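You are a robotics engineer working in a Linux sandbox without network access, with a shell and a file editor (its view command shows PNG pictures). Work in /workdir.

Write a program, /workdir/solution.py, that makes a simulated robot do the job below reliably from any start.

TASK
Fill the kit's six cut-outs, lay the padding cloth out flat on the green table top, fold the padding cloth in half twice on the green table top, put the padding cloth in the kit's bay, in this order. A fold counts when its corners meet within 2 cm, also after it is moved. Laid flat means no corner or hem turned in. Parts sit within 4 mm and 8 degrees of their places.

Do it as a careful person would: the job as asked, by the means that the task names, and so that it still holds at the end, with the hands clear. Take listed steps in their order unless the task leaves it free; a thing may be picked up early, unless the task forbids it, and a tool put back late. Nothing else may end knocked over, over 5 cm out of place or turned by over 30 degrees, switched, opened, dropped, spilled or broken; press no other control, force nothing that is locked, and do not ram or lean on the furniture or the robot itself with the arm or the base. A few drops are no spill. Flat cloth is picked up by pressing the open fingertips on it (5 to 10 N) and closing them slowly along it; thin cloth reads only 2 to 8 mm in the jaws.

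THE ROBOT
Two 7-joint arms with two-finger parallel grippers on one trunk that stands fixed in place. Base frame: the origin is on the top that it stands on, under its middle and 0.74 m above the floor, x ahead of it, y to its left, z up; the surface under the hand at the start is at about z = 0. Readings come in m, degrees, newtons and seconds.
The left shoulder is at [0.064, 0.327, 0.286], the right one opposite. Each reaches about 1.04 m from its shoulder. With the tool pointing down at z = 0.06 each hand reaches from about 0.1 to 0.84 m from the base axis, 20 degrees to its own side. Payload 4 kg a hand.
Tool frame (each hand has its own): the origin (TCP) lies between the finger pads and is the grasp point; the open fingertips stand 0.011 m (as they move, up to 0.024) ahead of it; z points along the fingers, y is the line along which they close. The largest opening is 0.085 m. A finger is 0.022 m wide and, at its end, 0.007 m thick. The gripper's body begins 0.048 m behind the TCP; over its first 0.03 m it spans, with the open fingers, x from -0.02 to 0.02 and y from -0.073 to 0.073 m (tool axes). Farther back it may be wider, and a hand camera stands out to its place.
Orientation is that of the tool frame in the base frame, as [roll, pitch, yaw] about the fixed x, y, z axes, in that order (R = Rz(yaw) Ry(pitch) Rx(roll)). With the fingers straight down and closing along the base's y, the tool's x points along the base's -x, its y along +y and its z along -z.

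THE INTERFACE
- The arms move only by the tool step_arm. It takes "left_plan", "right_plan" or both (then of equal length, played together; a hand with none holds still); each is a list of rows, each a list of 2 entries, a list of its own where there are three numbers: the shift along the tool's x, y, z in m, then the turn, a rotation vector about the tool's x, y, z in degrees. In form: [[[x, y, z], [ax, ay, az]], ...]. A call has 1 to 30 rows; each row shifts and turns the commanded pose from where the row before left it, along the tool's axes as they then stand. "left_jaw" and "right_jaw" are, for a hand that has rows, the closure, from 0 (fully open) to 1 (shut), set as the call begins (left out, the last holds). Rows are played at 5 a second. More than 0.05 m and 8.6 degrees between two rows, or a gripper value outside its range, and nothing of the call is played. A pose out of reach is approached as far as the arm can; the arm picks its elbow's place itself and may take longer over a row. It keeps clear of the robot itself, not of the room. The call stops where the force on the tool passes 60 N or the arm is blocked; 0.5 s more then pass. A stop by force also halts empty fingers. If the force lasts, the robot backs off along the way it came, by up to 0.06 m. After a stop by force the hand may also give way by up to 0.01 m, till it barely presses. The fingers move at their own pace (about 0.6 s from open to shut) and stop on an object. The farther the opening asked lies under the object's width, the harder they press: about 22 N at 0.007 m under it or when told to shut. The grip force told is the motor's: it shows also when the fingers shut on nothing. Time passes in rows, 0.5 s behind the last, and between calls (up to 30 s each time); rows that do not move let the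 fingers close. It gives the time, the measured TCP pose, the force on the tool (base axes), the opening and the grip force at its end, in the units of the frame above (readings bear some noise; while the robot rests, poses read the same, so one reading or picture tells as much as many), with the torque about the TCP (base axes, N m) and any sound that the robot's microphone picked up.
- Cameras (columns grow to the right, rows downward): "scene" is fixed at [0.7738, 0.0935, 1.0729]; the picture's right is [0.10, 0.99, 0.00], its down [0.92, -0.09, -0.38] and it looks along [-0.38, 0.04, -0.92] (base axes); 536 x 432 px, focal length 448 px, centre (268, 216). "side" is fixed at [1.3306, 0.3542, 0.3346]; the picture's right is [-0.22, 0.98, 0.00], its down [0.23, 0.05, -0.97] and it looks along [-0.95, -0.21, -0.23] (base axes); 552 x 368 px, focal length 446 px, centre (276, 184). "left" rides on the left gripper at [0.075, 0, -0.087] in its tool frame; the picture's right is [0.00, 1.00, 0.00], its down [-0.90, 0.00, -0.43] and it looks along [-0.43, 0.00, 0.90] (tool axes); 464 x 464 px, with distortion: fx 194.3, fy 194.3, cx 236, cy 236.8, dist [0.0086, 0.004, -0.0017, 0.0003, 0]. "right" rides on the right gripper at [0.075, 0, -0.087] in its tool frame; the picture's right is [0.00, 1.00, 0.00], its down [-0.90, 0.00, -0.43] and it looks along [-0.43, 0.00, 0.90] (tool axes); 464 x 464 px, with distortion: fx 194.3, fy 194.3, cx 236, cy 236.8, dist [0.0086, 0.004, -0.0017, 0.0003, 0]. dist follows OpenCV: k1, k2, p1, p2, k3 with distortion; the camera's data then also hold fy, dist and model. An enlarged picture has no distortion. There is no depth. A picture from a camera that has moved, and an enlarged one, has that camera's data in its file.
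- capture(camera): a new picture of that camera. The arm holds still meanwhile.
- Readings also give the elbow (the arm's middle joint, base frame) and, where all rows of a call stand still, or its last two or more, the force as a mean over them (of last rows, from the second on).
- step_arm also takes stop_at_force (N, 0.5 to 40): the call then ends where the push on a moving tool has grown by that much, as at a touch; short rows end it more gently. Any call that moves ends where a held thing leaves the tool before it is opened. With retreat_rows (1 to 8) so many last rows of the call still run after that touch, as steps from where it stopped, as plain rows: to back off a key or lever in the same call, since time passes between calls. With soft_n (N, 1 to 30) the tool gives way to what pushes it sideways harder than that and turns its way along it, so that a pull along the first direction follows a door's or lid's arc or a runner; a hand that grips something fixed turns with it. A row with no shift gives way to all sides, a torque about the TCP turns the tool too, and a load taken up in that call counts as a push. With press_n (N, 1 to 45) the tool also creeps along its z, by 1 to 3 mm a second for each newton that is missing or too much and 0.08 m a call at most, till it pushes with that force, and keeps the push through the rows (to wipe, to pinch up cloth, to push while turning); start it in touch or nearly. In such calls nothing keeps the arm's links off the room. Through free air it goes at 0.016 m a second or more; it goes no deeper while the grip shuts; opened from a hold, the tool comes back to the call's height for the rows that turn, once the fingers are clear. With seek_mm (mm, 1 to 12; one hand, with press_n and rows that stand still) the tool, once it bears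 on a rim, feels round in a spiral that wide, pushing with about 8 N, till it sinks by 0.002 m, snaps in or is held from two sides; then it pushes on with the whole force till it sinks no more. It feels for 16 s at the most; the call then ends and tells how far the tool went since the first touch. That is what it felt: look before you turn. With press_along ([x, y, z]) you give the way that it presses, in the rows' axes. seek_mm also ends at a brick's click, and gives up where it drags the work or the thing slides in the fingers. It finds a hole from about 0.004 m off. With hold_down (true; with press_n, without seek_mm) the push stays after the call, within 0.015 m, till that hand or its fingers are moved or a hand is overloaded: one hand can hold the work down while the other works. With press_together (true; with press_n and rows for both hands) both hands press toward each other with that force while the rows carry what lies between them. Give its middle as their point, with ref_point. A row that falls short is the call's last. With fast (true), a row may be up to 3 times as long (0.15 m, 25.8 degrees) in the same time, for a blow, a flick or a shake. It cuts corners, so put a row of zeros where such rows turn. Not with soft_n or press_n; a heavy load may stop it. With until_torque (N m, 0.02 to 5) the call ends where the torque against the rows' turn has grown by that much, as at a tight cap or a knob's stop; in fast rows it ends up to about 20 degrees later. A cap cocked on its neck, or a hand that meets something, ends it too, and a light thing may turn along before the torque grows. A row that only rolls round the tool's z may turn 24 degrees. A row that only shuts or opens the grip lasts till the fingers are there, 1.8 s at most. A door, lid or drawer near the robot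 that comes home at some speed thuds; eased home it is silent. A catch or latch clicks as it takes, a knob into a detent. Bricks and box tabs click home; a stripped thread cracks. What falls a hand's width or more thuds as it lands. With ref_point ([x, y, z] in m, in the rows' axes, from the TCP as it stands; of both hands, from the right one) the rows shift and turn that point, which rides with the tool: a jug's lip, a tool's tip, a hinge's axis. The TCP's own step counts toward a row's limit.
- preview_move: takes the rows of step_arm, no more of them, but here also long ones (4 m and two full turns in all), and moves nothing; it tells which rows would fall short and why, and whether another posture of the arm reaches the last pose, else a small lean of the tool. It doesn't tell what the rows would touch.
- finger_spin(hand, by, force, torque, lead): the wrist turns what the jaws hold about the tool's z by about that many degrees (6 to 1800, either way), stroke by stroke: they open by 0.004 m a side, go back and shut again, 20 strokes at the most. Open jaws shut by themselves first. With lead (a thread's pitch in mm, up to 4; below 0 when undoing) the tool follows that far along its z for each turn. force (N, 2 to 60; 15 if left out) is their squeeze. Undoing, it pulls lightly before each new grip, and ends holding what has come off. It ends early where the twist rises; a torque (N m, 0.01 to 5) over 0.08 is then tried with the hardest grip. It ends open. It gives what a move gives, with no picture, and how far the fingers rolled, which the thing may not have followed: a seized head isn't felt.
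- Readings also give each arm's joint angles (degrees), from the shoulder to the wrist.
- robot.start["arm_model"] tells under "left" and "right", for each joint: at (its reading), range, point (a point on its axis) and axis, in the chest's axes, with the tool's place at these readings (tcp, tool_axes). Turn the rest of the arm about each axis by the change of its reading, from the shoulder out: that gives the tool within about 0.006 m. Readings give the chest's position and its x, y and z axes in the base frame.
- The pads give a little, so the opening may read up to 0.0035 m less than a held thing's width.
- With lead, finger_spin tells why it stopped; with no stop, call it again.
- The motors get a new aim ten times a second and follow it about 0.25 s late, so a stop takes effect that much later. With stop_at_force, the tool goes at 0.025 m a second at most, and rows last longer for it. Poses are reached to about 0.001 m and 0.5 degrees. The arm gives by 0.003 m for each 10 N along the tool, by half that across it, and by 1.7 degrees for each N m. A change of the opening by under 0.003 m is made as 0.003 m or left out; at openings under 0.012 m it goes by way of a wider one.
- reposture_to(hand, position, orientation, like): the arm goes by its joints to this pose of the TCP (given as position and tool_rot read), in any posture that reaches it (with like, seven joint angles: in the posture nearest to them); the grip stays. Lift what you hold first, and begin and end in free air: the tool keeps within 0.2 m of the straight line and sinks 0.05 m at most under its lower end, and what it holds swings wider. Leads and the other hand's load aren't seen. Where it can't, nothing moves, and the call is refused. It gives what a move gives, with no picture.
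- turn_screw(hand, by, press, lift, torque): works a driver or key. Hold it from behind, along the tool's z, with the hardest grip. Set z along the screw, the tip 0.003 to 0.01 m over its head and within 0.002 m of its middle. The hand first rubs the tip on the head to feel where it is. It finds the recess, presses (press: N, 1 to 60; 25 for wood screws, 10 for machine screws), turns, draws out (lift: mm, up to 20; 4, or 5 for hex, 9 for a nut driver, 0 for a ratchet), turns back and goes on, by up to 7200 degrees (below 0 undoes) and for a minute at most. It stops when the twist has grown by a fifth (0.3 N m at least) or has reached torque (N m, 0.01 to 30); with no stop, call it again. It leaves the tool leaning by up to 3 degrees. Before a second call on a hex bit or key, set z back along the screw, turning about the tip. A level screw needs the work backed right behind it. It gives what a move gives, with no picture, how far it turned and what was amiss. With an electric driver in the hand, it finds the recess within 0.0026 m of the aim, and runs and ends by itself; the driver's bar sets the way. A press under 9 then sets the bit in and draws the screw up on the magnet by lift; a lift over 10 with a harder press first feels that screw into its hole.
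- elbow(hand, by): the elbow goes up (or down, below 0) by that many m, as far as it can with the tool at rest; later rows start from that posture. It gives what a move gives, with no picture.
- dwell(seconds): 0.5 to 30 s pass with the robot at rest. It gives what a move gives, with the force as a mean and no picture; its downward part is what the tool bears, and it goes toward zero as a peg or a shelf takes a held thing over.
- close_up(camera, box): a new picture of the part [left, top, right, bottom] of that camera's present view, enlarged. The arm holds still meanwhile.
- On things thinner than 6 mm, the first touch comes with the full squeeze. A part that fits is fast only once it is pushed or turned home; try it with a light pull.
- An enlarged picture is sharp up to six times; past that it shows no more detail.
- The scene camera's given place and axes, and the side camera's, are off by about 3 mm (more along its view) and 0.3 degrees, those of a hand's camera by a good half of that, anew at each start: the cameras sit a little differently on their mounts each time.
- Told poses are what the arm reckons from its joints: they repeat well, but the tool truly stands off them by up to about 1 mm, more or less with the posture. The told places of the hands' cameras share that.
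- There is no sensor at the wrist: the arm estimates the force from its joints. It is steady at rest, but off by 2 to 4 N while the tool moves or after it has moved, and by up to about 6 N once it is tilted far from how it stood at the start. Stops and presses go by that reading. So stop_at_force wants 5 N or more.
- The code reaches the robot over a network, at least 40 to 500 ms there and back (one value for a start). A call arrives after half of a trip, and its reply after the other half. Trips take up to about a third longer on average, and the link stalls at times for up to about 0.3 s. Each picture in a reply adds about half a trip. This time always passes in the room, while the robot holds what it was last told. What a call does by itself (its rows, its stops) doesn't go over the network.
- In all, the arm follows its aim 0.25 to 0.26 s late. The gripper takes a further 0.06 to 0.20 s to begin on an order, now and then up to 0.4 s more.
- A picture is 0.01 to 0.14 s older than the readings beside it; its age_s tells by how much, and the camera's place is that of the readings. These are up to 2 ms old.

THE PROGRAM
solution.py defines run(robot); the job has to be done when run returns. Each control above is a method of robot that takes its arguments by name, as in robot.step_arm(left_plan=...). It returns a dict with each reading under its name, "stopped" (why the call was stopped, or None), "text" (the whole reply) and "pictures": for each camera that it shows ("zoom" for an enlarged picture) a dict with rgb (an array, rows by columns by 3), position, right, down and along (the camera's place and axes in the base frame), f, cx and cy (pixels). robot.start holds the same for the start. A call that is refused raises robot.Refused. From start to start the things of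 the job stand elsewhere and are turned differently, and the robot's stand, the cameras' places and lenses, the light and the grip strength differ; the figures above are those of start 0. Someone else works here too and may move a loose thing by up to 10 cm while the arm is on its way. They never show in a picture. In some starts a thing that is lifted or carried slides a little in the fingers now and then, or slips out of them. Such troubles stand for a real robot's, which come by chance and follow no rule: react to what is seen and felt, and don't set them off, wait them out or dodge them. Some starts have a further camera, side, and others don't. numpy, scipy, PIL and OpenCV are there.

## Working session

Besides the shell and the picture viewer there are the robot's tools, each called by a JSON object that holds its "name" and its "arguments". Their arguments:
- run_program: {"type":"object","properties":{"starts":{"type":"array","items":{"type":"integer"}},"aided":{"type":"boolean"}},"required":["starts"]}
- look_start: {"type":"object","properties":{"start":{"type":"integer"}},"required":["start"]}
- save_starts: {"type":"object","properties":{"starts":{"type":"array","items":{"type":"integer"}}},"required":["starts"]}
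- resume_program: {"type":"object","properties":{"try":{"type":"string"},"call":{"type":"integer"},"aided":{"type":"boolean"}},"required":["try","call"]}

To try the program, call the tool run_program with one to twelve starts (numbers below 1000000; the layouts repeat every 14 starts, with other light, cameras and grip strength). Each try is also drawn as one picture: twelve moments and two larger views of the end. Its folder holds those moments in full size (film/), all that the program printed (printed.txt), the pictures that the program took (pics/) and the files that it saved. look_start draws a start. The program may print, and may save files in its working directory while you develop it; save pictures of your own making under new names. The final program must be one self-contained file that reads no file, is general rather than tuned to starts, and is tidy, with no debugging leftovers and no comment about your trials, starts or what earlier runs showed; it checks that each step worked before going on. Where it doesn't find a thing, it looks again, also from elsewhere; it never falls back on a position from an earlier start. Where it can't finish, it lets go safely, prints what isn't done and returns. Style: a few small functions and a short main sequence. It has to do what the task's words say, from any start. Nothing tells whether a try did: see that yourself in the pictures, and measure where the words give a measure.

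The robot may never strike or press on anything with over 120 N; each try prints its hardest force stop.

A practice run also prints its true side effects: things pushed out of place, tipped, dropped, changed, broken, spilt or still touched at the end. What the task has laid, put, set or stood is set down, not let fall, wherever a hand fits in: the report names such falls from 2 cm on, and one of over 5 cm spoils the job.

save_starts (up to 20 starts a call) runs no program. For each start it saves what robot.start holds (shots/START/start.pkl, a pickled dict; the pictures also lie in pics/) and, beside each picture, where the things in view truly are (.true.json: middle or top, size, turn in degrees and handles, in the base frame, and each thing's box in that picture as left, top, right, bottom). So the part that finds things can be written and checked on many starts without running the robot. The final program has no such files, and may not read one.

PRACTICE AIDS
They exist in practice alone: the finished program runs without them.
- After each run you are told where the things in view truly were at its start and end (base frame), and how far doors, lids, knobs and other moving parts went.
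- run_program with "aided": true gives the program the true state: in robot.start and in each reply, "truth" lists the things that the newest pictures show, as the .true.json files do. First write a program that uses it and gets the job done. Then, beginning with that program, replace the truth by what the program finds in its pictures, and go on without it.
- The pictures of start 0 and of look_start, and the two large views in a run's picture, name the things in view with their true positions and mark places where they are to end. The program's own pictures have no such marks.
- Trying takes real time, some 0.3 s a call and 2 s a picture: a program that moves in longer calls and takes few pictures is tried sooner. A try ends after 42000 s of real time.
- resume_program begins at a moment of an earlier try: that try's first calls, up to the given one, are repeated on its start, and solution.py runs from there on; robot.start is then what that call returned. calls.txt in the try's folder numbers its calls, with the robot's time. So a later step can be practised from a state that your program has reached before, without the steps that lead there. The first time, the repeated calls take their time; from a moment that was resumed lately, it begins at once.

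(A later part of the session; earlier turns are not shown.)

```bash
cd /workdir && wc src/*.py && cat dev/final.sh && cat src/a_core.py src/b_eyes.py
```

```text
  220  1194  9699 src/a_core.py
  167  1049  8726 src/b_eyes.py
  188  1200  9351 src/c_kit.py
  209  1330 11056 src/d_fill.py
  143   843  6785 src/e_shape.py
  136   893  6772 src/f_hands.py
  248  1739 13694 src/g_spread.py
  144  1047  7911 src/h_fold.py
   52   197  1870 src/i_main.py
 1507  9492 75864 total
#!/bin/bash
# final.sh : the self-contained program without dev hooks
cd /workdir; cat src/[a-y]_*.py | grep -v '#dev$' > solution.py; python3 -m py_compile solution.py; grep -n 'dev\b' solution.py; wc -l solution.py
"""Fill the kit's cut-outs, spread the padding cloth, fold it twice and put it in the bay."""
import contextlib
import itertools
from collections import namedtuple

import cv2
import numpy as np
from scipy.optimize import least_squares
from scipy.spatial.transform import Rotation

SIDE = {"left": 1, "right": -1}
FULL_GAP = 0.085
OTHER = {"left": "right", "right": "left"}
STILL = [[0, 0, 0], [0, 0, 0]]

# A hand's pose: TCP place, yaw (the camera is on the side yaw + 180, the jaws close along
# yaw + 90) and tilt (the way the wrist leans, in degrees; None leans only as reach needs).
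Pose = namedtuple("Pose", "xy z yaw tilt", defaults=(None, None))


class Failed(Exception):
    """A step of the job could not be done."""


# ---------------------------------------------------------------- geometry

def unit(degrees):
    return np.array([np.cos(np.radians(degrees)), np.sin(np.radians(degrees))])


def heading(vector):
    return np.degrees(np.arctan2(vector[1], vector[0]))


def length(vectors):
    return np.linalg.norm(vectors, axis=-1)


def cross(a, b):
    return a[..., 0] * b[..., 1] - a[..., 1] * b[..., 0]


def wrap(angle, centre=0, period=360):
    return (angle - centre + period / 2) % period - period / 2 + centre


def turned(points, degrees):
    return np.asarray(points, float) @ np.array([unit(degrees), unit(degrees + 90)])


def raised(points, z):
    points = np.asarray(points, float)
    return np.concatenate([points, np.full(points.shape[:-1] + (1,), z)], -1)


def tool_rotation(yaw, tilt=(0, 0)):
    upright = Rotation.from_euler("xyz", [180, 0, 180 + yaw], degrees=True)
    return Rotation.from_rotvec([-tilt[1], tilt[0], 0], degrees=True) * upright


def shoulder(hand):
    return np.array([0.064, 0.327 * SIDE[hand]])


def reach(hand, xy):
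    return length(xy - shoulder(hand))


def easy_yaw(hand, xy):
    """The yaw at which the wrist joint is in the middle of its range."""
    return heading(xy - shoulder(hand)) + 180


def fitting_yaw(hand, xy, yaw, period=360):
    return wrap(yaw, easy_yaw(hand, xy), period)


def strain(hand, xy, yaw):
    """A cost that grows as a yaw nears the end of the wrist's range."""
    turn = abs(yaw - easy_yaw(hand, xy))
    return turn / 100 + max(turn - 125, 0) / 5 + max(turn - 155, 0) * 3


def needed_tilt(hand, xy, z, way=None):
    """The smallest lean of the tool, along a way or else to the shoulder, that lets the arm get there."""
    upper, fore, tool = 0.421, 0.315, 0.31
    way = unit(easy_yaw(hand, xy) if way is None else way)
    for lean in sorted(range(-50, 51), key=abs):
        wrist = xy + tool * np.sin(np.radians(lean)) * way
        out, up = reach(hand, wrist), z + tool * np.cos(np.radians(lean)) - 0.286
        span = np.hypot(out, up)
        if 0.262 < span < 0.715:
            opening = np.arccos((upper ** 2 + span ** 2 - fore ** 2) / (2 * upper * span))
            lift = np.degrees(np.arctan2(out, up) - opening)
            bend = np.degrees(np.arccos((span ** 2 - upper ** 2 - fore ** 2) / (2 * upper * fore)))
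            if lift > 8 and 180 - lift - bend - lean * way @ unit(easy_yaw(hand, wrist)) < 110:
                return lean * way
    return np.zeros(2)


def leans(hands, poses):
    """The tilts for hands that move together: as reach needs, and away from each other when they are close."""
    apart = np.subtract(poses[0].xy, poses[-1].xy)
    way = heading(apart) + 90 if 0 < length(apart) < 0.3 else None
    splay = unit(heading(apart)) * (0 < length(apart) < 0.16)
    return [needed_tilt(hand, pose.xy, pose.z, way) + side * splay * {"left": 11, "right": 5}[hand]
            for hand, pose, side in zip(hands, poses, (1, -1))]


# ---------------------------------------------------------------- arms

class Arms:
    """Moves the hands through poses; keeps the latest readings, and which hands have shut on cloth."""

    def __init__(self, robot):
        self.robot = robot
        self.reading = robot.start
        self.laden = set()

    def call(self, control, **arguments):
        reply = getattr(self.robot, control)(**arguments)
        if "left_position" in reply:
            self.reading = reply
        self.laden = {hand for hand in self.laden if arguments.get(hand + "_jaw", 1) == 1}
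        dev.called(self, control, reply)  #dev
        return reply

    def gap(self, hand):
        return self.reading[hand + "_finger_gap"]

    def force(self, hand):
        return np.array(self.reading[hand + "_wrist_force"])

    def pose(self, hand):
        """The measured pose, its yaw counted as the wrist joint is wound."""
        x, y, z = self.reading[hand + "_position"]
        rotation = Rotation.from_euler("xyz", self.reading[hand + "_tool_rot"], degrees=True)
        spin = (rotation * tool_rotation(0).inv()).as_quat()
        wound = easy_yaw(hand, (x, y)) - SIDE[hand] * self.reading[hand + "_joint angles"][6]
        yaw = wrap(np.degrees(2 * np.arctan2(spin[2], spin[3])), wound)
        lean = (rotation * tool_rotation(yaw).inv()).as_rotvec(degrees=True)
        return Pose(np.array([x, y]), z, yaw, np.array([lean[1], -lean[0]]))

    def rows(self, paths, step, turn):
        """Rows that take the hands through their lists of poses together."""
        now = {hand: np.hstack(self.pose(hand)) for hand in paths}
        plans = {hand + "_plan": [] for hand in paths}
        for poses in zip(*paths.values()):
            goals = {hand: np.hstack([xy, z, now[hand][3] if yaw is None else yaw, lean if tilt is None else tilt])
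                     for hand, (xy, z, yaw, tilt), lean in zip(paths, poses, leans(paths, poses))}
            changes = np.array([goals[hand] - now[hand] for hand in paths])
            count = 1 + int(max(length(changes[:, :3]).max() / step, length(changes[:, 3:]).max() / turn))
            for hand, change in zip(paths, changes):
                rotations = [tool_rotation(state[3], state[4:])
                             for state in np.linspace(now[hand], goals[hand], count + 1)]
                plans[hand + "_plan"] += [[a.inv().apply(change[:3] / count).tolist(),
                                           (a.inv() * b).as_rotvec(degrees=True).tolist()]
                                          for a, b in zip(rotations, rotations[1:])]
            now = goals
        return plans

    def move(self, paths, step=0.045, turn=8, settle=0, gap=None, **options):
        """Takes each hand through its list of poses; tells whether all arrived."""
        plans = {name: plan + [STILL] * settle for name, plan in self.rows(paths, step, turn).items()}
        if gap is not None:
            options.update({hand + "_jaw": 1 - gap / FULL_GAP for hand in paths})
        for first in range(0, max(map(len, plans.values())), 30):
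            part = {name: plan[first:first + 30] for name, plan in plans.items()}
            if self.call("step_arm", **part, **options)["stopped"]:
                return False
        dev.short(self, paths)  #dev
        return all(length(np.hstack(self.pose(hand))[:3] - np.hstack(path[-1][:2])) < 0.014
                   for hand, path in paths.items())

    def go(self, hand, *path, **options):
        return self.move({hand: path}, **options)

    def can(self, paths):
        """Whether the hands would get through their poses."""
        reply = self.call("preview_move", **self.rows(paths, 0.3, 60))
        dev.log("preview", reply["text"][:150])  #dev
        return not any("fall short" in key for key in reply)

    def grip(self, hands, gap, rows=3, **options):
        """Sets the jaws while the hands stand still."""
        for hand in hands:
            options.update({hand + "_plan": [STILL] * rows, hand + "_jaw": 1 - gap / FULL_GAP})
        return self.call("step_arm", **options)

    def rise(self, hands, z, **options):
        poses = {hand: self.pose(hand) for hand in hands}
        return self.move({hand: [Pose(pose.xy, max(pose.z, z))] for hand, pose in poses.items()}, **options)

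    def travel(self, hand, goal, *rest, **options):
        """Goes to a pose on an arc round the shoulder, which a straight line may pass too near."""
        here = self.pose(hand)
        ends = [(easy_yaw(hand, xy), reach(hand, xy), z, here.yaw if yaw is None else yaw)
                for xy, z, yaw, _ in (here, goal)]
        arc = np.linspace(*ends, 2 + int(abs(ends[1][0] - ends[0][0]) / 25))[1:-1]
        path = [Pose(shoulder(hand) - max(out, 0.29) * unit(angle), z, yaw) for angle, out, z, yaw in arc]
        return self.go(hand, *path, goal, *rest, **options)

    def park(self, hand, swing=20):
        """Takes a hand up and aside, and unwinds its arm if that is in an awkward posture."""
        spot, pose = shoulder(hand) + 0.52 * unit(SIDE[hand] * swing), self.pose(hand)
        outside = shoulder(hand) - max(reach(hand, pose.xy), 0.34) * unit(easy_yaw(hand, pose.xy))
        if length(pose.xy - spot) > 0.01:
            self.go(hand, Pose(pose.xy, max(pose.z, 0.13)), Pose(outside, max(pose.z, 0.3)))
            self.travel(hand, Pose(spot, 0.36, 180))
        joints = self.reading[hand + "_joint angles"]
        if joints[1] < 3 or abs(joints[2]) > 50 or length(self.pose(hand).xy - spot) > 0.02:
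            dev.log("reposture", hand, joints)  #dev
            with contextlib.suppress(self.robot.Refused):
                self.call("reposture_to", hand=hand, position=[*spot.tolist(), 0.36],
                          orientation=[180, 0, 0], like=[-swing, 30, 0, 90, 0, 70, swing])

    def park_both(self):
        """Parks the farther hand first, since it stands in the other's way."""
        for hand in sorted(SIDE, key=lambda each: -self.pose(each).xy[0]):
            self.park(hand)


# ---------------------------------------------------------------- pictures

CAMERA = (0.075, 0, -0.087)


class Picture:
    """A camera picture with its place in the room; colours are relative to the table's green."""

    def __init__(self, data, green=1.0):
        self.rgb = (np.asarray(data["rgb"], np.float32) + 2) / np.float32(green)
        self.position = np.array(data["position"])
        self.axes = np.array([data["right"], data["down"], data["along"]]).T
        self.focal = np.array([data["f"], data.get("fy") or data["f"]])
        self.centre = np.array([data["cx"], data["cy"]])
        self.dist = data.get("dist")

    def pixels(self, points):
        seen = (np.asarray(points, float) - self.position) @ self.axes
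        flat = seen[..., :2] / np.maximum(seen[..., 2:], 1e-3)
        if self.dist is not None:
            k1, k2, p1, p2, k3 = self.dist
            x, y = np.clip(flat[..., 0], -3, 3), np.clip(flat[..., 1], -3, 3)
            r = x * x + y * y
            scale = 1 + r * (k1 + r * (k2 + r * k3))
            flat = np.stack([x * scale + 2 * p1 * x * y + p2 * (r + 2 * x * x),
                             y * scale + 2 * p2 * x * y + p1 * (r + 2 * y * y)], -1)
        return self.centre + self.focal * flat

    def colours(self, points, blur=0.8):
        """The log colours at a grid of points; NaN where the picture does not show them."""
        uv = np.clip(self.pixels(points), -9, 9999).astype(np.float32)
        image = np.log(cv2.GaussianBlur(self.rgb, (0, 0), blur))
        return cv2.remap(image, uv[..., 0], uv[..., 1], cv2.INTER_LINEAR, borderValue=[np.nan] * 3)


class Plan:
    """A picture redrawn as seen from above, on a level plane; rows run along y, columns along x."""

    def __init__(self, picture, centre, half, cell, z=0.0):
        self.cell, self.z = cell, z
        steps = np.arange(-round(half / cell), round(half / cell) + 1) * cell
        self.xy = np.asarray(centre) + np.dstack(np.meshgrid(steps, steps))
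        red, green, blue = np.moveaxis(picture.colours(raised(self.xy, z)), -1, 0)
        self.seen = np.isfinite(green)
        self.light, self.red, self.blue = green, red - green, blue - green

    def mask(self, colour):
        red, blue = self.red, self.blue
        return {"green": (abs(red) < 0.16) & (abs(blue) < 0.2),
                "orange": (red > 0.78) & (blue < -0.3),
                "red": (red > 0.7) & (blue > -0.3),
                "pink": (red > 0.42) & (blue > -0.15),
                "yellow": (red > 0.25) & (red < 0.78) & (blue < -0.22),
                "grey": (red > 0.1) & (red < 0.5) & (abs(blue - 0.15) < 0.2) & (self.light > -0.5),
                "blue": (blue > 0.35) & (red < 0.25)}[colour]

    def disc(self, radius):
        size = 2 * round(radius / self.cell) + 1
        return cv2.getStructuringElement(cv2.MORPH_ELLIPSE, (size, size))

    def grown(self, mask, by):
        return cv2.dilate(mask.astype(np.uint8), self.disc(by)) > 0

    def blobs(self, mask, bridge):
        """The mask's connected patches, largest first, with gaps up to bridge closed."""
        closed = cv2.morphologyEx(mask.astype(np.uint8), cv2.MORPH_CLOSE, self.disc(bridge / 2))
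        _, labels, stats, _ = cv2.connectedComponentsWithStats(closed)
        return [labels == 1 + i for i in np.argsort(-stats[1:, 4])[:40]]

    def matches(self, feature, shapes, yaws, margin=0.002):
        """Yields the score, place and yaw of each match of some (polygon, value) pairs, best first."""
        radius = max(length(shape).max() for shape, _ in shapes)
        size = int(np.ceil((radius + margin) / self.cell))
        feature = np.nan_to_num(feature.astype(np.float32))
        feature += np.float32(0.01) * (np.indices(feature.shape).sum(0) % 2)
        best, best_yaw = -1, 0
        for yaw in yaws:
            drawing = np.zeros((2 * size + 1,) * 2, np.float32)
            for shape, value in shapes:
                corners = np.round((turned(shape, yaw) / self.cell + size) * 16).astype(np.int32)
                cv2.fillPoly(drawing, [corners], value, shift=4)
            scores = cv2.matchTemplate(feature, cv2.GaussianBlur(drawing, (0, 0), 1), cv2.TM_CCOEFF_NORMED)
            best, best_yaw = np.maximum(best, scores), np.where(scores > best, yaw, best_yaw)
        places = self.xy[size:-size, size:-size]
        while True:
            cell = np.unravel_index(best.argmax(), best.shape)
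            yield best[cell], places[cell], best_yaw[cell]
            best[length(places - places[cell]) < 1.5 * radius] = -1

    def within(self, polygon):
        corners = np.round((polygon - self.xy[0, 0]) / self.cell).astype(np.int32)
        return cv2.fillPoly(np.zeros(self.seen.shape, np.uint8), [corners], 1) > 0


class Rig(Arms):
    """The arms together with the cameras on their hands."""

    def __init__(self, robot):
        super().__init__(robot)
        self.green = {}
        self.bias = {hand: np.zeros(2) for hand in SIDE}

    def picture(self, hand, point=None, radius=None):
        """A hand camera's whole view, or an enlargement of what lies round a point."""
        pose = self.pose(hand)
        rotation = tool_rotation(pose.yaw, pose.tilt)
        if point is None:
            data = self.call("capture", camera=hand)["pictures"][hand]
        else:
            x, y, z = (rotation.inv().apply(point + raised(circle(radius), 0) - raised(pose.xy, pose.z)) - CAMERA).T
            rim = (236, 236.8) + 194.3 * (np.array([y, -0.903 * x - 0.43 * z]) / np.maximum(0.903 * z - 0.43 * x, 0.03)).T
            frame = np.r_[np.clip(rim.min(0), 0, 424), np.clip(rim.max(0), 40, 464)]
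            data = self.call("close_up", camera=hand, box=frame.tolist())["pictures"]["zoom"]
        picture = Picture(data, self.green.get(hand, 1.0))
        picture.position -= raised(turned(self.bias[hand], pose.yaw), 0)
        return picture

    def look(self, hand, point, yaw, radius, above=0.072, shift=0, step=0.045):
        """Brings a hand's camera over a point and takes an enlarged picture of it."""
        there = Pose(point[:2] + 0.055 * unit(yaw) + shift, point[2] + above, yaw)
        if length(np.hstack(self.pose(hand))[:4] - np.hstack(there[:3])) > 0.002:
            self.travel(hand, there, step=step, settle=1)
        self.balance(hand)
        return self.picture(hand, point, radius)

    def balance(self, hand):
        """Learns how a camera sees the table's green; tells whether that is known."""
        if hand not in self.green:
            rgb = cv2.GaussianBlur(self.picture(hand).rgb, (0, 0), 1.5).reshape(-1, 3)
            green = (rgb[:, 0] < 0.9 * rgb[:, 1]) & (rgb[:, 2] < rgb[:, 1]) & (rgb[:, 1] > 25)
            if green.mean() > 0.03:
                self.green[hand] = np.median(rgb[green], 0)
        return hand in self.green


def edge_samples(polygon, spacing=0.002):
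    """Points along a counter-clockwise polygon's sides, and the outward normals there."""
    points, normals = [], []
    for start, end in zip(polygon, np.roll(polygon, -1, 0)):
        count = max(round(length(end - start) / spacing) - 1, 1)
        points += list(np.linspace(start, end, count + 2)[1:-1])
        normals += [unit(heading(end - start) - 90)] * count
    return np.array(points), np.array(normals)


def fit_edges(picture, edges, xy, yaw, top, foot, faint):
    """Shifts and turns an upright shape onto its outline; also tells the share of it that fits."""
    for span in (0.004, 0.0022, 0.0022):
        arms, normals = turned(edges[0], yaw), turned(edges[1], yaw)
        facing = np.sum((picture.position[:2] - xy - arms) * normals, 1) > 0
        offsets = np.arange(span, -span, -0.0001)
        grid = np.concatenate([(xy + arms)[:, None] + offsets[:, None] * normals[:, None],
                               np.where(facing, foot, top)[:, None, None] + 0 * offsets[:, None]], 2)
        colours = np.nan_to_num(picture.colours(grid, blur=1.3))
        change = length(colours[:, 6:] - colours[:, :-6])
        peaks = (change[:, 1:-1] >= change[:, :-2]) & (change[:, 1:-1] > change[:, 2:])
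        peaks &= change[:, 1:-1] > np.maximum(faint * change.max(1, keepdims=True), 0.09)
        found, out = peaks.any(1), offsets[4 + peaks.argmax(1)]
        moves = np.c_[normals, cross(arms, normals) / 0.03, np.ones(len(out))]
        model = np.vstack([moves[found], np.diag([0.01, 0.01, 0.3, 1])])
        wanted = np.r_[out[found], 0, 0, 0, 0] * 1000
        shift = least_squares(lambda p: model @ p - wanted, np.zeros(4),
                              loss="cauchy", f_scale=span * 120).x / 1000
        xy, yaw = xy + shift[:2], yaw + np.degrees(shift[2] / 0.03)
    return xy, yaw, np.mean(found & (abs(moves @ shift - out) < 0.0007))
```

```bash
cd /workdir && cat src/c_kit.py src/d_fill.py
```

```text
# ---------------------------------------------------------------- the kit and its parts

def circle(radius):
    return radius * unit(np.arange(0, 360, 10)).T


def box(x0, x1, y0, y1):
    return np.array([[x0, y0], [x1, y0], [x1, y1], [x0, y1]])


def angle_shape(size, thickness):
    low, high, inner = -size / 2, size / 2, thickness - size / 2
    return np.array([[low, low], [high, low], [high, inner], [inner, inner], [inner, high], [low, high]])


def plate_edges():
    """The outer sides and the ends of a buckle's two side plates."""
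    sides = [((0.017 * s, y), (s, 0)) for s in (1, -1) for y in np.linspace(-0.02, 0.02, 13)]
    ends = [((x * s, 0.024 * e), (0, e))
            for s in (1, -1) for e in (1, -1) for x in (0.0149, 0.0153, 0.0157)]
    return tuple(np.array(column, float) for column in zip(*sides + ends))


Place = namedtuple("Place", "xy yaw")
Kind = namedtuple("Kind", "name colour drawing likeness edges top foot width grip_z grasps hole slot")
COIL = Kind(
    name="coil", colour="orange", drawing=[(circle(0.027), 1), (circle(0.004), 0)], likeness=0.66,
    edges=edge_samples(circle(0.004)), top=0.025, foot=0.025, width=0.055, grip_z=0.029,
    grasps=[Place((0, 0), 90), Place((0, 0), 270)], hole=circle(0.0287), slot=-0.0664)
BUCKLE = Kind(
    name="buckle", colour="grey",
    drawing=[(box(-0.017, 0.017, -0.023, 0.023), 0.7), (box(-0.013, 0.013, -0.011, 0.017), -0.5),
             (box(-0.013, 0.013, -0.017, -0.011), -1.5)], likeness=0.4,
    edges=plate_edges(), top=0.016, foot=0.004, width=0.034, grip_z=0.031,
    grasps=[Place((0, 0), 90), Place((0, 0), 270)], hole=box(-0.018, 0.018, -0.025, 0.025), slot=0.0065)
GUARD = Kind(
    name="guard", colour="red", drawing=[(angle_shape(0.04, 0.005), 1)], likeness=0.66,
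    edges=edge_samples(angle_shape(0.04, 0.005)), top=0.035, foot=0.0, width=0.005, grip_z=0.0375,
    grasps=[Place((-0.0175, 0.005), 90), Place((-0.0175, 0.005), 270),
            Place((0.005, -0.0175), 0), Place((0.005, -0.0175), 180)],
    hole=angle_shape(0.042, 0.007), slot=0.0752)
KINDS = (COIL, BUCKLE, GUARD)
ROWS = (-0.1405, -0.0718)
TRAY, BAY = box(-0.115, 0.115, -0.185, 0.185), box(-0.108, 0.108, -0.027, 0.179)
FOAM_TOP, HOLE_FLOOR, BAY_FLOOR, CARRY_Z = 0.024, 0.016, 0.004, 0.096
VIEWS = (Pose((0.52, 0.14), 0.33, 180), Pose((0.42, 0.02), 0.3, 90), Pose((0.53, 0.42), 0.35, 215),
         Pose((0.5, 0.2), 0.3, 270), Pose((0.38, -0.12), 0.3, 150), Pose((0.68, 0.3), 0.3, 150))


def views(rig):
    """Yields pictures of the table from one viewpoint after another."""
    for view in VIEWS:
        pose = rig.pose("left")
        outside = shoulder("left") - max(reach("left", pose.xy), 0.4) * unit(easy_yaw("left", pose.xy))
        rig.go("left", Pose(pose.xy, max(pose.z, 0.13)), Pose(outside, max(pose.z, 0.16)), view, gap=0.0)
        if rig.balance("left"):
            yield rig.picture("left")


def find_tray(rig):
    """The tray's place, from its grey foam with the cut-outs and the blue bay beside that."""
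    drawing = [(TRAY, 1), (BAY, -1)] + [(kind.hole + (kind.slot, row), 0) for kind in KINDS for row in ROWS]
    for picture in views(rig):
        plan = Plan(picture, (0.45, 0.3), 0.6, 0.003, FOAM_TOP)
        score, xy, yaw = next(plan.matches(1.0 * plan.mask("grey") - plan.mask("blue"), drawing, range(0, 360, 3)))
        dev.log("tray", score, xy, yaw)  #dev
        if score > 0.62:
            return Place(xy, yaw)
    raise Failed("the kit's tray was not found")


def clearance(tray, xy):
    """How far outside the tray a place is; below zero inside it."""
    return max(abs(turned(xy - tray.xy, -tray.yaw)) - TRAY.max(0))


def ground(tray, xy):
    """The height of what a loose part would stand on at a place."""
    if clearance(tray, xy) > 0:
        return 0.0
    return FOAM_TOP if turned(xy - tray.xy, -tray.yaw)[1] < -0.028 else BAY_FLOOR


def slot_place(tray, kind, row):
    return Place(tray.xy + turned((kind.slot, row), tray.yaw), tray.yaw)


def part_matches(plan, kind, step):
    feature = np.clip(plan.light, -1.5, 0.7) if kind is BUCKLE else plan.mask(kind.colour)
    return plan.matches(feature, kind.drawing, [0] if kind is COIL else range(0, 360, step))


def spot_parts(picture, kind, tray):
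    """Yields the score and rough place of whatever looks like a loose part of a kind."""
    plan = Plan(picture, (0.4, 0.15), 0.5, 0.002, kind.top * 0.8)
    table = plan.mask("green") | plan.mask("yellow")
    foreign = np.any([plan.mask(each) for each in ("orange", "red", "yellow") if each != kind.colour], 0)
    for score, xy, _ in itertools.islice(part_matches(plan, kind, 15), 25):
        distance = length(plan.xy - xy)
        core, ring = distance < 0.02, abs(distance - 0.048) < 0.012
        if score < 0.35 or table[core].mean() > 0.8 or kind is BUCKLE and foreign[core].mean() > 0.12:
            continue
        if xy[0] < 0.04 or length(xy) < 0.1:
            continue
        if clearance(tray, xy) < 0:
            yield score - (0.5 if ground(tray, xy) == FOAM_TOP or kind is BUCKLE else 0), xy
        elif table[ring].mean() > 0.5:
            yield score, xy


def loose_parts(rig, kind, tray, stray):
    """Yields places to try for a loose part, each with its picture; doubtful ones come last."""
    doubtful = []
    for picture in views(rig):
        if stray is not None:
            yield stray, picture
            stray = None
        for score, xy in spot_parts(picture, kind, tray):
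            if score > 0.55:
                yield xy, picture
            else:
                doubtful.append((score, xy, picture))
    for _, xy, picture in sorted(doubtful, key=lambda spot: -spot[0])[:10]:
        yield xy, picture


def free_spot(picture, near):
    """A bare place on the table that both hands get to."""
    plan = Plan(picture, (0.4, 0.1), 0.4, 0.004)
    bare = cv2.morphologyEx(plan.mask("green").astype(np.uint8), cv2.MORPH_CLOSE, plan.disc(0.004))
    room = cv2.distanceTransform(bare, cv2.DIST_L2, 5) * plan.cell
    room *= (abs(reach("left", plan.xy) - 0.48) < 0.13) & (abs(reach("right", plan.xy) - 0.5) < 0.17)
    if room.max() < 0.045:
        raise Failed("there is no bare place on the table to set a part down")
    merit = np.minimum(room, 0.1) - 0.05 * length(plan.xy - near)
    return plan.xy.reshape(-1, 2)[merit.argmax()]


def measure_part(picture, kind, guess, radius, base):
    """The exact place of an upright part near a guess, or None."""
    matches = part_matches(Plan(picture, guess, radius, 0.001, base + kind.top), kind, 4)
    score, xy, yaw = max(itertools.islice(matches, 3), key=lambda match: match[0] - 4 * length(match[1] - guess))
    xy, yaw, share = fit_edges(picture, kind.edges, xy, yaw, base + kind.top, base + kind.foot, 0.35)
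    measure_part.dbg = score, share  #dev
    if kind is BUCKLE:  # the black gap beside the cam tells its two ends apart
        across = np.linspace((-0.009, -0.0145), (0.009, -0.0145), 9)
        ends = picture.colours(raised(xy + turned([across, -across], yaw), base + kind.top))
        yaw += 180 * (ends[0].mean() > ends[1].mean())
    return Place(xy, yaw) if score > kind.likeness and share > 0.55 and score + share > 1.15 else None


def lying_guard(picture, guess, base):
    """Where a toppled guard lies, the way of its length, and whether it stands on both legs like a tent; or None."""
    plan = Plan(picture, guess, 0.1, 0.001, base)
    blobs = [blob for blob in plan.blobs(plan.mask("red") | plan.mask("pink"), 0.002) if blob.sum() > 600]
    if not blobs:
        return None
    red = min(blobs, key=lambda blob: length(plan.xy[blob] - guess).min())
    centre, eye, fits = plan.xy[red].mean(0), picture.position - (0, 0, base), []

    def shadow(xy, yaw, tent):
        covered = False
        for leg in box(0, 0.04, 0, 0.005), box(0, 0.005, 0, 0.04):
            section = turned(leg, -135) + (0, 0.0318) if tent else leg - (0.0025, 0)
            points = np.array([(x, y, z) for x in (-0.0175, 0.0175) for y, z in section])
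            flat = eye[:2] + (xy + turned(points[:, :2], yaw) - eye[:2]) * eye[2] / (eye[2] - points[:, 2:])
            covered |= plan.within(cv2.convexHull(np.float32(flat))[:, 0])
        return covered

    for tent, yaw in itertools.product((False, True), range(0, 360, 4)):
        xy = 2 * centre - plan.xy[shadow(centre, yaw, tent)].mean(0)
        xy += centre - plan.xy[shadow(xy, yaw, tent)].mean(0)
        covered = shadow(xy, yaw, tent)
        fits.append(((covered & red).sum() / (covered | red).sum(), Place(xy, yaw), tent))
    overlap, place, tent = max(fits, key=lambda fit: fit[0])
    dev.log("  lying", overlap, place, tent, "other", max(fit[0] for fit in fits if fit[2] != tent or abs(wrap(fit[1].yaw - place.yaw, 0, 180)) > 30), dev.nearest(place.xy))  #dev
    return (place, tent) if overlap > 0.8 else None


def measure_hole(picture, kind, guess, radius):
    """An empty cut-out's exact place, or None."""
    plan = Plan(picture, guess.xy, radius, 0.001, FOAM_TOP)
    score, xy, yaw = next(plan.matches(plan.light, [(kind.hole, -1)], guess.yaw + np.arange(-6, 7, 2)))
    xy, yaw, share = fit_edges(picture, edge_samples(kind.hole), xy, yaw, FOAM_TOP, FOAM_TOP, 0.1)
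    measure_hole.dbg = score, share  #dev
    return Place(xy, guess.yaw if kind is COIL else yaw) if score > 0.6 and share > 0.5 else None


# ---------------------------------------------------------------- filling the cut-outs

CARRY_STEP = 0.018


def opening(kind):
    return kind.width + 0.02


def holds(rig, hand, kind):
    return abs(rig.gap(hand) - kind.width) < 0.0035


def choose_grasp(rig, hand, picture, kind, part, base, slot):
    """The grasp with most room for fingers and wrist, and the hand's pose for it."""
    plan = Plan(picture, part.xy, 0.06, 0.001, base + 0.012)
    own = plan.grown(plan.within(part.xy + turned(kind.drawing[0][0], part.yaw)), 0.008)
    clutter = plan.seen & ~own & ~plan.mask("green" if base < HOLE_FLOOR else "grey")
    cloth = cv2.morphologyEx(plan.mask("yellow").astype(np.uint8), cv2.MORPH_OPEN, plan.disc(0.002)) > 0
    span = opening(kind) / 2 + 0.009
    options = []
    for yaw, grasp in itertools.product(range(0, 180, 15) if kind is COIL else [part.yaw], kind.grasps):
        xy = part.xy + turned(grasp.xy, yaw)
        pose = Pose(xy, base + kind.grip_z, fitting_yaw(hand, xy, yaw + grasp.yaw))
        swept = plan.within(xy + turned(box(-0.014, 0.014, -span, span), pose.yaw))
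        cost = clutter[swept].sum() / 20 + cloth[swept].sum() / 2 + strain(hand, xy, pose.yaw)
        cost += abs(pose.yaw - rig.pose(hand).yaw) / 150
        cost += strain(hand, slot.xy, fitting_yaw(hand, slot.xy, slot.yaw + grasp.yaw)) if hand == "left" else 0
        options.append((cost, grasp, pose))
    options.sort(key=lambda option: option[0])
    near_body = min(reach(each, part.xy) for each in SIDE) < 0.24 or length(part.xy) < 0.22
    for _, grasp, pose in options[:8]:
        if not near_body or rig.can({hand: [pose._replace(z=CARRY_Z), pose]}):
            return grasp, pose
    raise Failed(f"a {kind.name} lies where the hand cannot get at it")


def study(rig, hand, kind, xy, base, slot):
    """Looks at an upright part until the hand has measured it from the yaw at which it will take it."""
    radius, easy = 0.08, easy_yaw(hand, xy)
    yaw = np.clip(fitting_yaw(hand, xy, rig.pose(hand).yaw), easy - 60, easy + 60)
    for _ in range(5):
        picture = rig.look(hand, raised(xy, base + kind.top), yaw, radius)
        part = measure_part(picture, kind, xy, radius, base)
        dev.log("  study", hand, kind.name, xy, yaw, part, measure_part.dbg); dev.keep("part", name=kind.name, c=xy)  #dev
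        if part is None:
            return None
        grasp, pose = choose_grasp(rig, hand, picture, kind, part, base, slot)
        if radius < 0.08 and length(part.xy - xy) < 0.005 and (abs(pose.yaw - yaw) < 16 or hand == "right"):
            break
        xy, yaw, radius = part.xy, pose.yaw if hand == "left" else yaw, 0.058
    return part, grasp, pose


def take(rig, hand, kind, part, pose, base):
    """Takes a part up; gives how far along the fingers' width it sits off the TCP, or None."""
    rig.go(hand, pose._replace(z=rig.pose(hand).z), pose._replace(z=base + kind.top + 0.038), gap=opening(kind))
    again = measure_part(rig.picture(hand, raised(part.xy, base + kind.top), 0.06), kind, part.xy, 0.06, base)
    dev.log("  again", None if again is None else (again.xy - part.xy) * 1000, measure_part.dbg); dev.keep("again", name=kind.name, c=part.xy)  #dev
    if again and length(again.xy - part.xy) > 0.008:
        return None
    if rig.go(hand, pose, step=0.005, stop_at_force=8):
        along = (pose.xy - rig.pose(hand).xy) @ unit(pose.yaw)
        rig.grip([hand], 0)
        dev.log("  grip", rig.gap(hand), along * 1000, dev.inhand(rig, hand))  #dev
        if holds(rig, hand, kind) and rig.rise([hand], CARRY_Z + base):
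            return along
    rig.grip([hand], opening(kind))
    rig.rise([hand], CARRY_Z + base)
    return None


def set_down(rig, hand, kind, xy):
    """Stands the held part on a bare place of the table."""
    yaw = np.clip(rig.pose(hand).yaw, easy_yaw(hand, xy) - 120, easy_yaw(hand, xy) + 120)
    rig.travel(hand, Pose(xy, rig.pose(hand).z, yaw), Pose(xy, kind.grip_z + 0.02), step=CARRY_STEP)
    if holds(rig, hand, kind):
        rig.go(hand, Pose(xy, kind.grip_z - 0.002), step=0.004, stop_at_force=6)
    rig.grip([hand], opening(kind))
    rig.rise([hand], CARRY_Z)


def tip_over(rig, hand, xy, base, spare):
    """Turns a toppled guard a quarter round onto a bare place; tells whether there was such a guard."""
    yaw = easy_yaw(hand, xy)
    picture = rig.look(hand, raised(xy, base), yaw, 0.1, above=0.115, shift=-0.03 * unit(yaw))
    dev.keep("lying", c=xy, base=base, green=rig.green.get(hand))  #dev
    found = lying_guard(picture, xy, base)
    if not found:
        return False
    (xy, yaw), tent = found
    yaw, width = fitting_yaw(hand, xy, yaw + 90 * tent, 180), 0.035 if tent else GUARD.width
    pose = Pose(xy - (0.002 if tent else 0.009) * unit(yaw), base + 0.034, yaw, -20 * unit(yaw))
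    if not rig.can({hand: [pose._replace(z=base + CARRY_Z), pose]}):
        pose = pose._replace(tilt=None)
    rig.go(hand, pose._replace(z=base + CARRY_Z), pose._replace(z=pose.z + 0.035), gap=width + 0.02)
    rig.go(hand, pose, step=0.005, stop_at_force=8)
    rig.grip([hand], 0)
    dev.log("  tip grip", rig.gap(hand), rig.pose(hand), dev.nearest(xy))  #dev
    if abs(rig.gap(hand) - width) < 0.0035:
        yaw = easy_yaw(hand, spare) + 90 * SIDE[hand]
        low = Pose(spare, 0.05, yaw, 65 * unit(yaw))
        rig.go(hand, pose._replace(z=base + CARRY_Z), step=CARRY_STEP)
        rig.travel(hand, Pose(spare, CARRY_Z, yaw), low._replace(z=0.08), low, step=CARRY_STEP)
        if rig.gap(hand) > 0.002:
            rig.go(hand, low._replace(z=0.02), step=0.003, stop_at_force=7)
        dev.log("  tip down", rig.gap(hand), rig.pose(hand), dev.nearest(spare)); dev.peek(rig, "side", 0.1, raised(spare, 0.03))  #dev
    rig.grip([hand], width + 0.02)
    pose = rig.pose(hand)
    rig.go(hand, pose._replace(xy=pose.xy + pose.tilt / 1500, z=pose.z + 0.015), pose._replace(z=0.13), Pose(pose.xy, 0.15))
    dev.log("  tipped", dev.nearest(spare))  #dev
    return True


def calibrate(rig, tray):
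    """Sees one cut-out from two opposite yaws: half the difference is the left camera's own error."""
    slot = slot_place(tray, COIL, ROWS[0])
    yaws = easy_yaw("left", slot.xy) + np.array([-90, 90])
    holes = [measure_hole(rig.look("left", raised(slot.xy, FOAM_TOP), yaw, 0.058), COIL, slot, 0.058)
             for yaw in yaws]
    if all(holes):
        rig.bias["left"] += turned(holes[0].xy - holes[1].xy, -yaws[0]) / 2
    dev.log("bias", rig.bias["left"] * 1000)  #dev


def fetch(rig, tray, kind, slot, filled, stray):
    """Tries to get a loose part into the left hand; gives a bare place and, if the hand has the part, its grasp and offset."""
    for xy, picture in loose_parts(rig, kind, tray, stray):
        if any(length(xy - place.xy) < 0.025 for place in filled):
            continue
        spare, base = free_spot(picture, xy), HOLE_FLOOR if length(xy - slot.xy) < 0.025 else ground(tray, xy)
        hand = "left" if reach("left", xy) > 0.275 else "right"
        if hand == "right":
            rig.park("left", np.clip(easy_yaw("left", xy) - 125, 20, 55))
            rig.go("right", Pose(spare, 0.3, 200), gap=0.0)
            rig.balance("right")
        found = study(rig, hand, kind, xy, base, slot)
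        if not found:
            found = kind is GUARD and tip_over(rig, hand, xy, base, spare)
        elif any(length(found[0].xy - place.xy) < 0.01 for place in filled):
            found = None
        else:
            part, grasp, pose = found
            along = take(rig, hand, kind, part, pose, base)
            if along is not None and hand == "left" and base < HOLE_FLOOR:
                return spare, (grasp, along)
            if along is not None:
                set_down(rig, hand, kind, spare)
        if hand == "right":
            rig.park(hand)
        if found:
            return spare, None
    raise Failed(f"no loose {kind.name} was found")


def insert(rig, kind, grasp, along, slot):
    """Touches the held part down at and round a cut-out until it sinks below the rim; gives the cut-out's place if it did."""
    yaw = fitting_yaw("left", slot.xy, slot.yaw + grasp.yaw)
    hole = measure_hole(rig.look("left", raised(slot.xy, FOAM_TOP), yaw, 0.058, step=CARRY_STEP), kind, slot, 0.058)
    dev.log("  hole", None if hole is None else ((hole.xy - slot.xy) * 1000, hole.yaw), measure_hole.dbg, rig.gap("left")); dev.keep("hole", name=kind.name, c=slot.xy)  #dev
    if not hole or not holds(rig, "left", kind):
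        return None
    yaw = fitting_yaw("left", hole.xy, hole.yaw + grasp.yaw)
    seat = Pose(hole.xy + turned(grasp.xy, hole.yaw) - along * unit(yaw), HOLE_FLOOR + kind.grip_z, yaw)
    clear, rim, sunk = seat.z + 0.018, seat.z + FOAM_TOP - HOLE_FLOOR, False
    rig.go("left", seat._replace(z=CARRY_Z), seat._replace(z=clear), step=CARRY_STEP)
    rings = [*0.0013 * unit(np.arange(0, 360, 60)).T, *0.0025 * unit(np.arange(20, 380, 45)).T]
    for offset in [(0, 0), (0, 0.004), (0, 0), *rings, (0, 0)]:
        if sunk or not holds(rig, "left", kind):
            break
        spot = seat._replace(xy=seat.xy + turned(offset, yaw))
        rig.go("left", rig.pose("left")._replace(z=clear), spot._replace(z=clear))
        dev.log("  above", turned(rig.pose("left").xy - seat.xy, -yaw) * 1000, rig.pose("left").yaw - yaw, dev.inhand(rig, "left"))  #dev
        rig.go("left", spot._replace(z=seat.z - 0.003), step=0.0013, stop_at_force=6)
        sunk, rim = rig.pose("left").z < rim - 0.0055 and holds(rig, "left", kind), max(rim, rig.pose("left").z)
        dev.log("  TAP", np.array(offset) * 1000, (rig.pose("left").z - seat.z) * 1000)  #dev
    if sunk:
        rig.grip(["left"], kind.width + 0.012)
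    rig.rise(["left"], CARRY_Z + 0.01)
    return hole if sunk else None


def seated(rig, kind, hole):
    """Whether a part is seen upright in a cut-out."""
    picture = rig.look("left", raised(hole.xy, HOLE_FLOOR + kind.top), rig.pose("left").yaw, 0.055)
    part = measure_part(picture, kind, hole.xy, 0.055, HOLE_FLOOR)
    dev.log("  seated", part and (turned(part.xy - hole.xy, -hole.yaw) * 1000, wrap(part.yaw - hole.yaw)), measure_part.dbg, dev.nearest(hole.xy)); dev.keep("seated", name=kind.name, c=hole.xy)  #dev
    return part and length(part.xy - hole.xy) < 0.0038


def fill(rig, tray, kind, index):
    """Puts a loose part into the first or the second cut-out for its kind; gives the tray's place."""
    stray = None
    for _ in range(12):
        *filled, slot = [slot_place(tray, kind, row) for row in ROWS[:index + 1]]
        (spare, held), stray = fetch(rig, tray, kind, slot, filled, stray), None
        if not held:
            continue
        hole = holds(rig, "left", kind) and insert(rig, kind, *held, slot)
        if holds(rig, "left", kind):
            set_down(rig, "left", kind, spare)
        else:
            stray = rig.pose("left").xy
            if hole and seated(rig, kind, hole):
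                return tray
        tray = find_tray(rig)
    raise Failed(f"a {kind.name} could not be seated")
```

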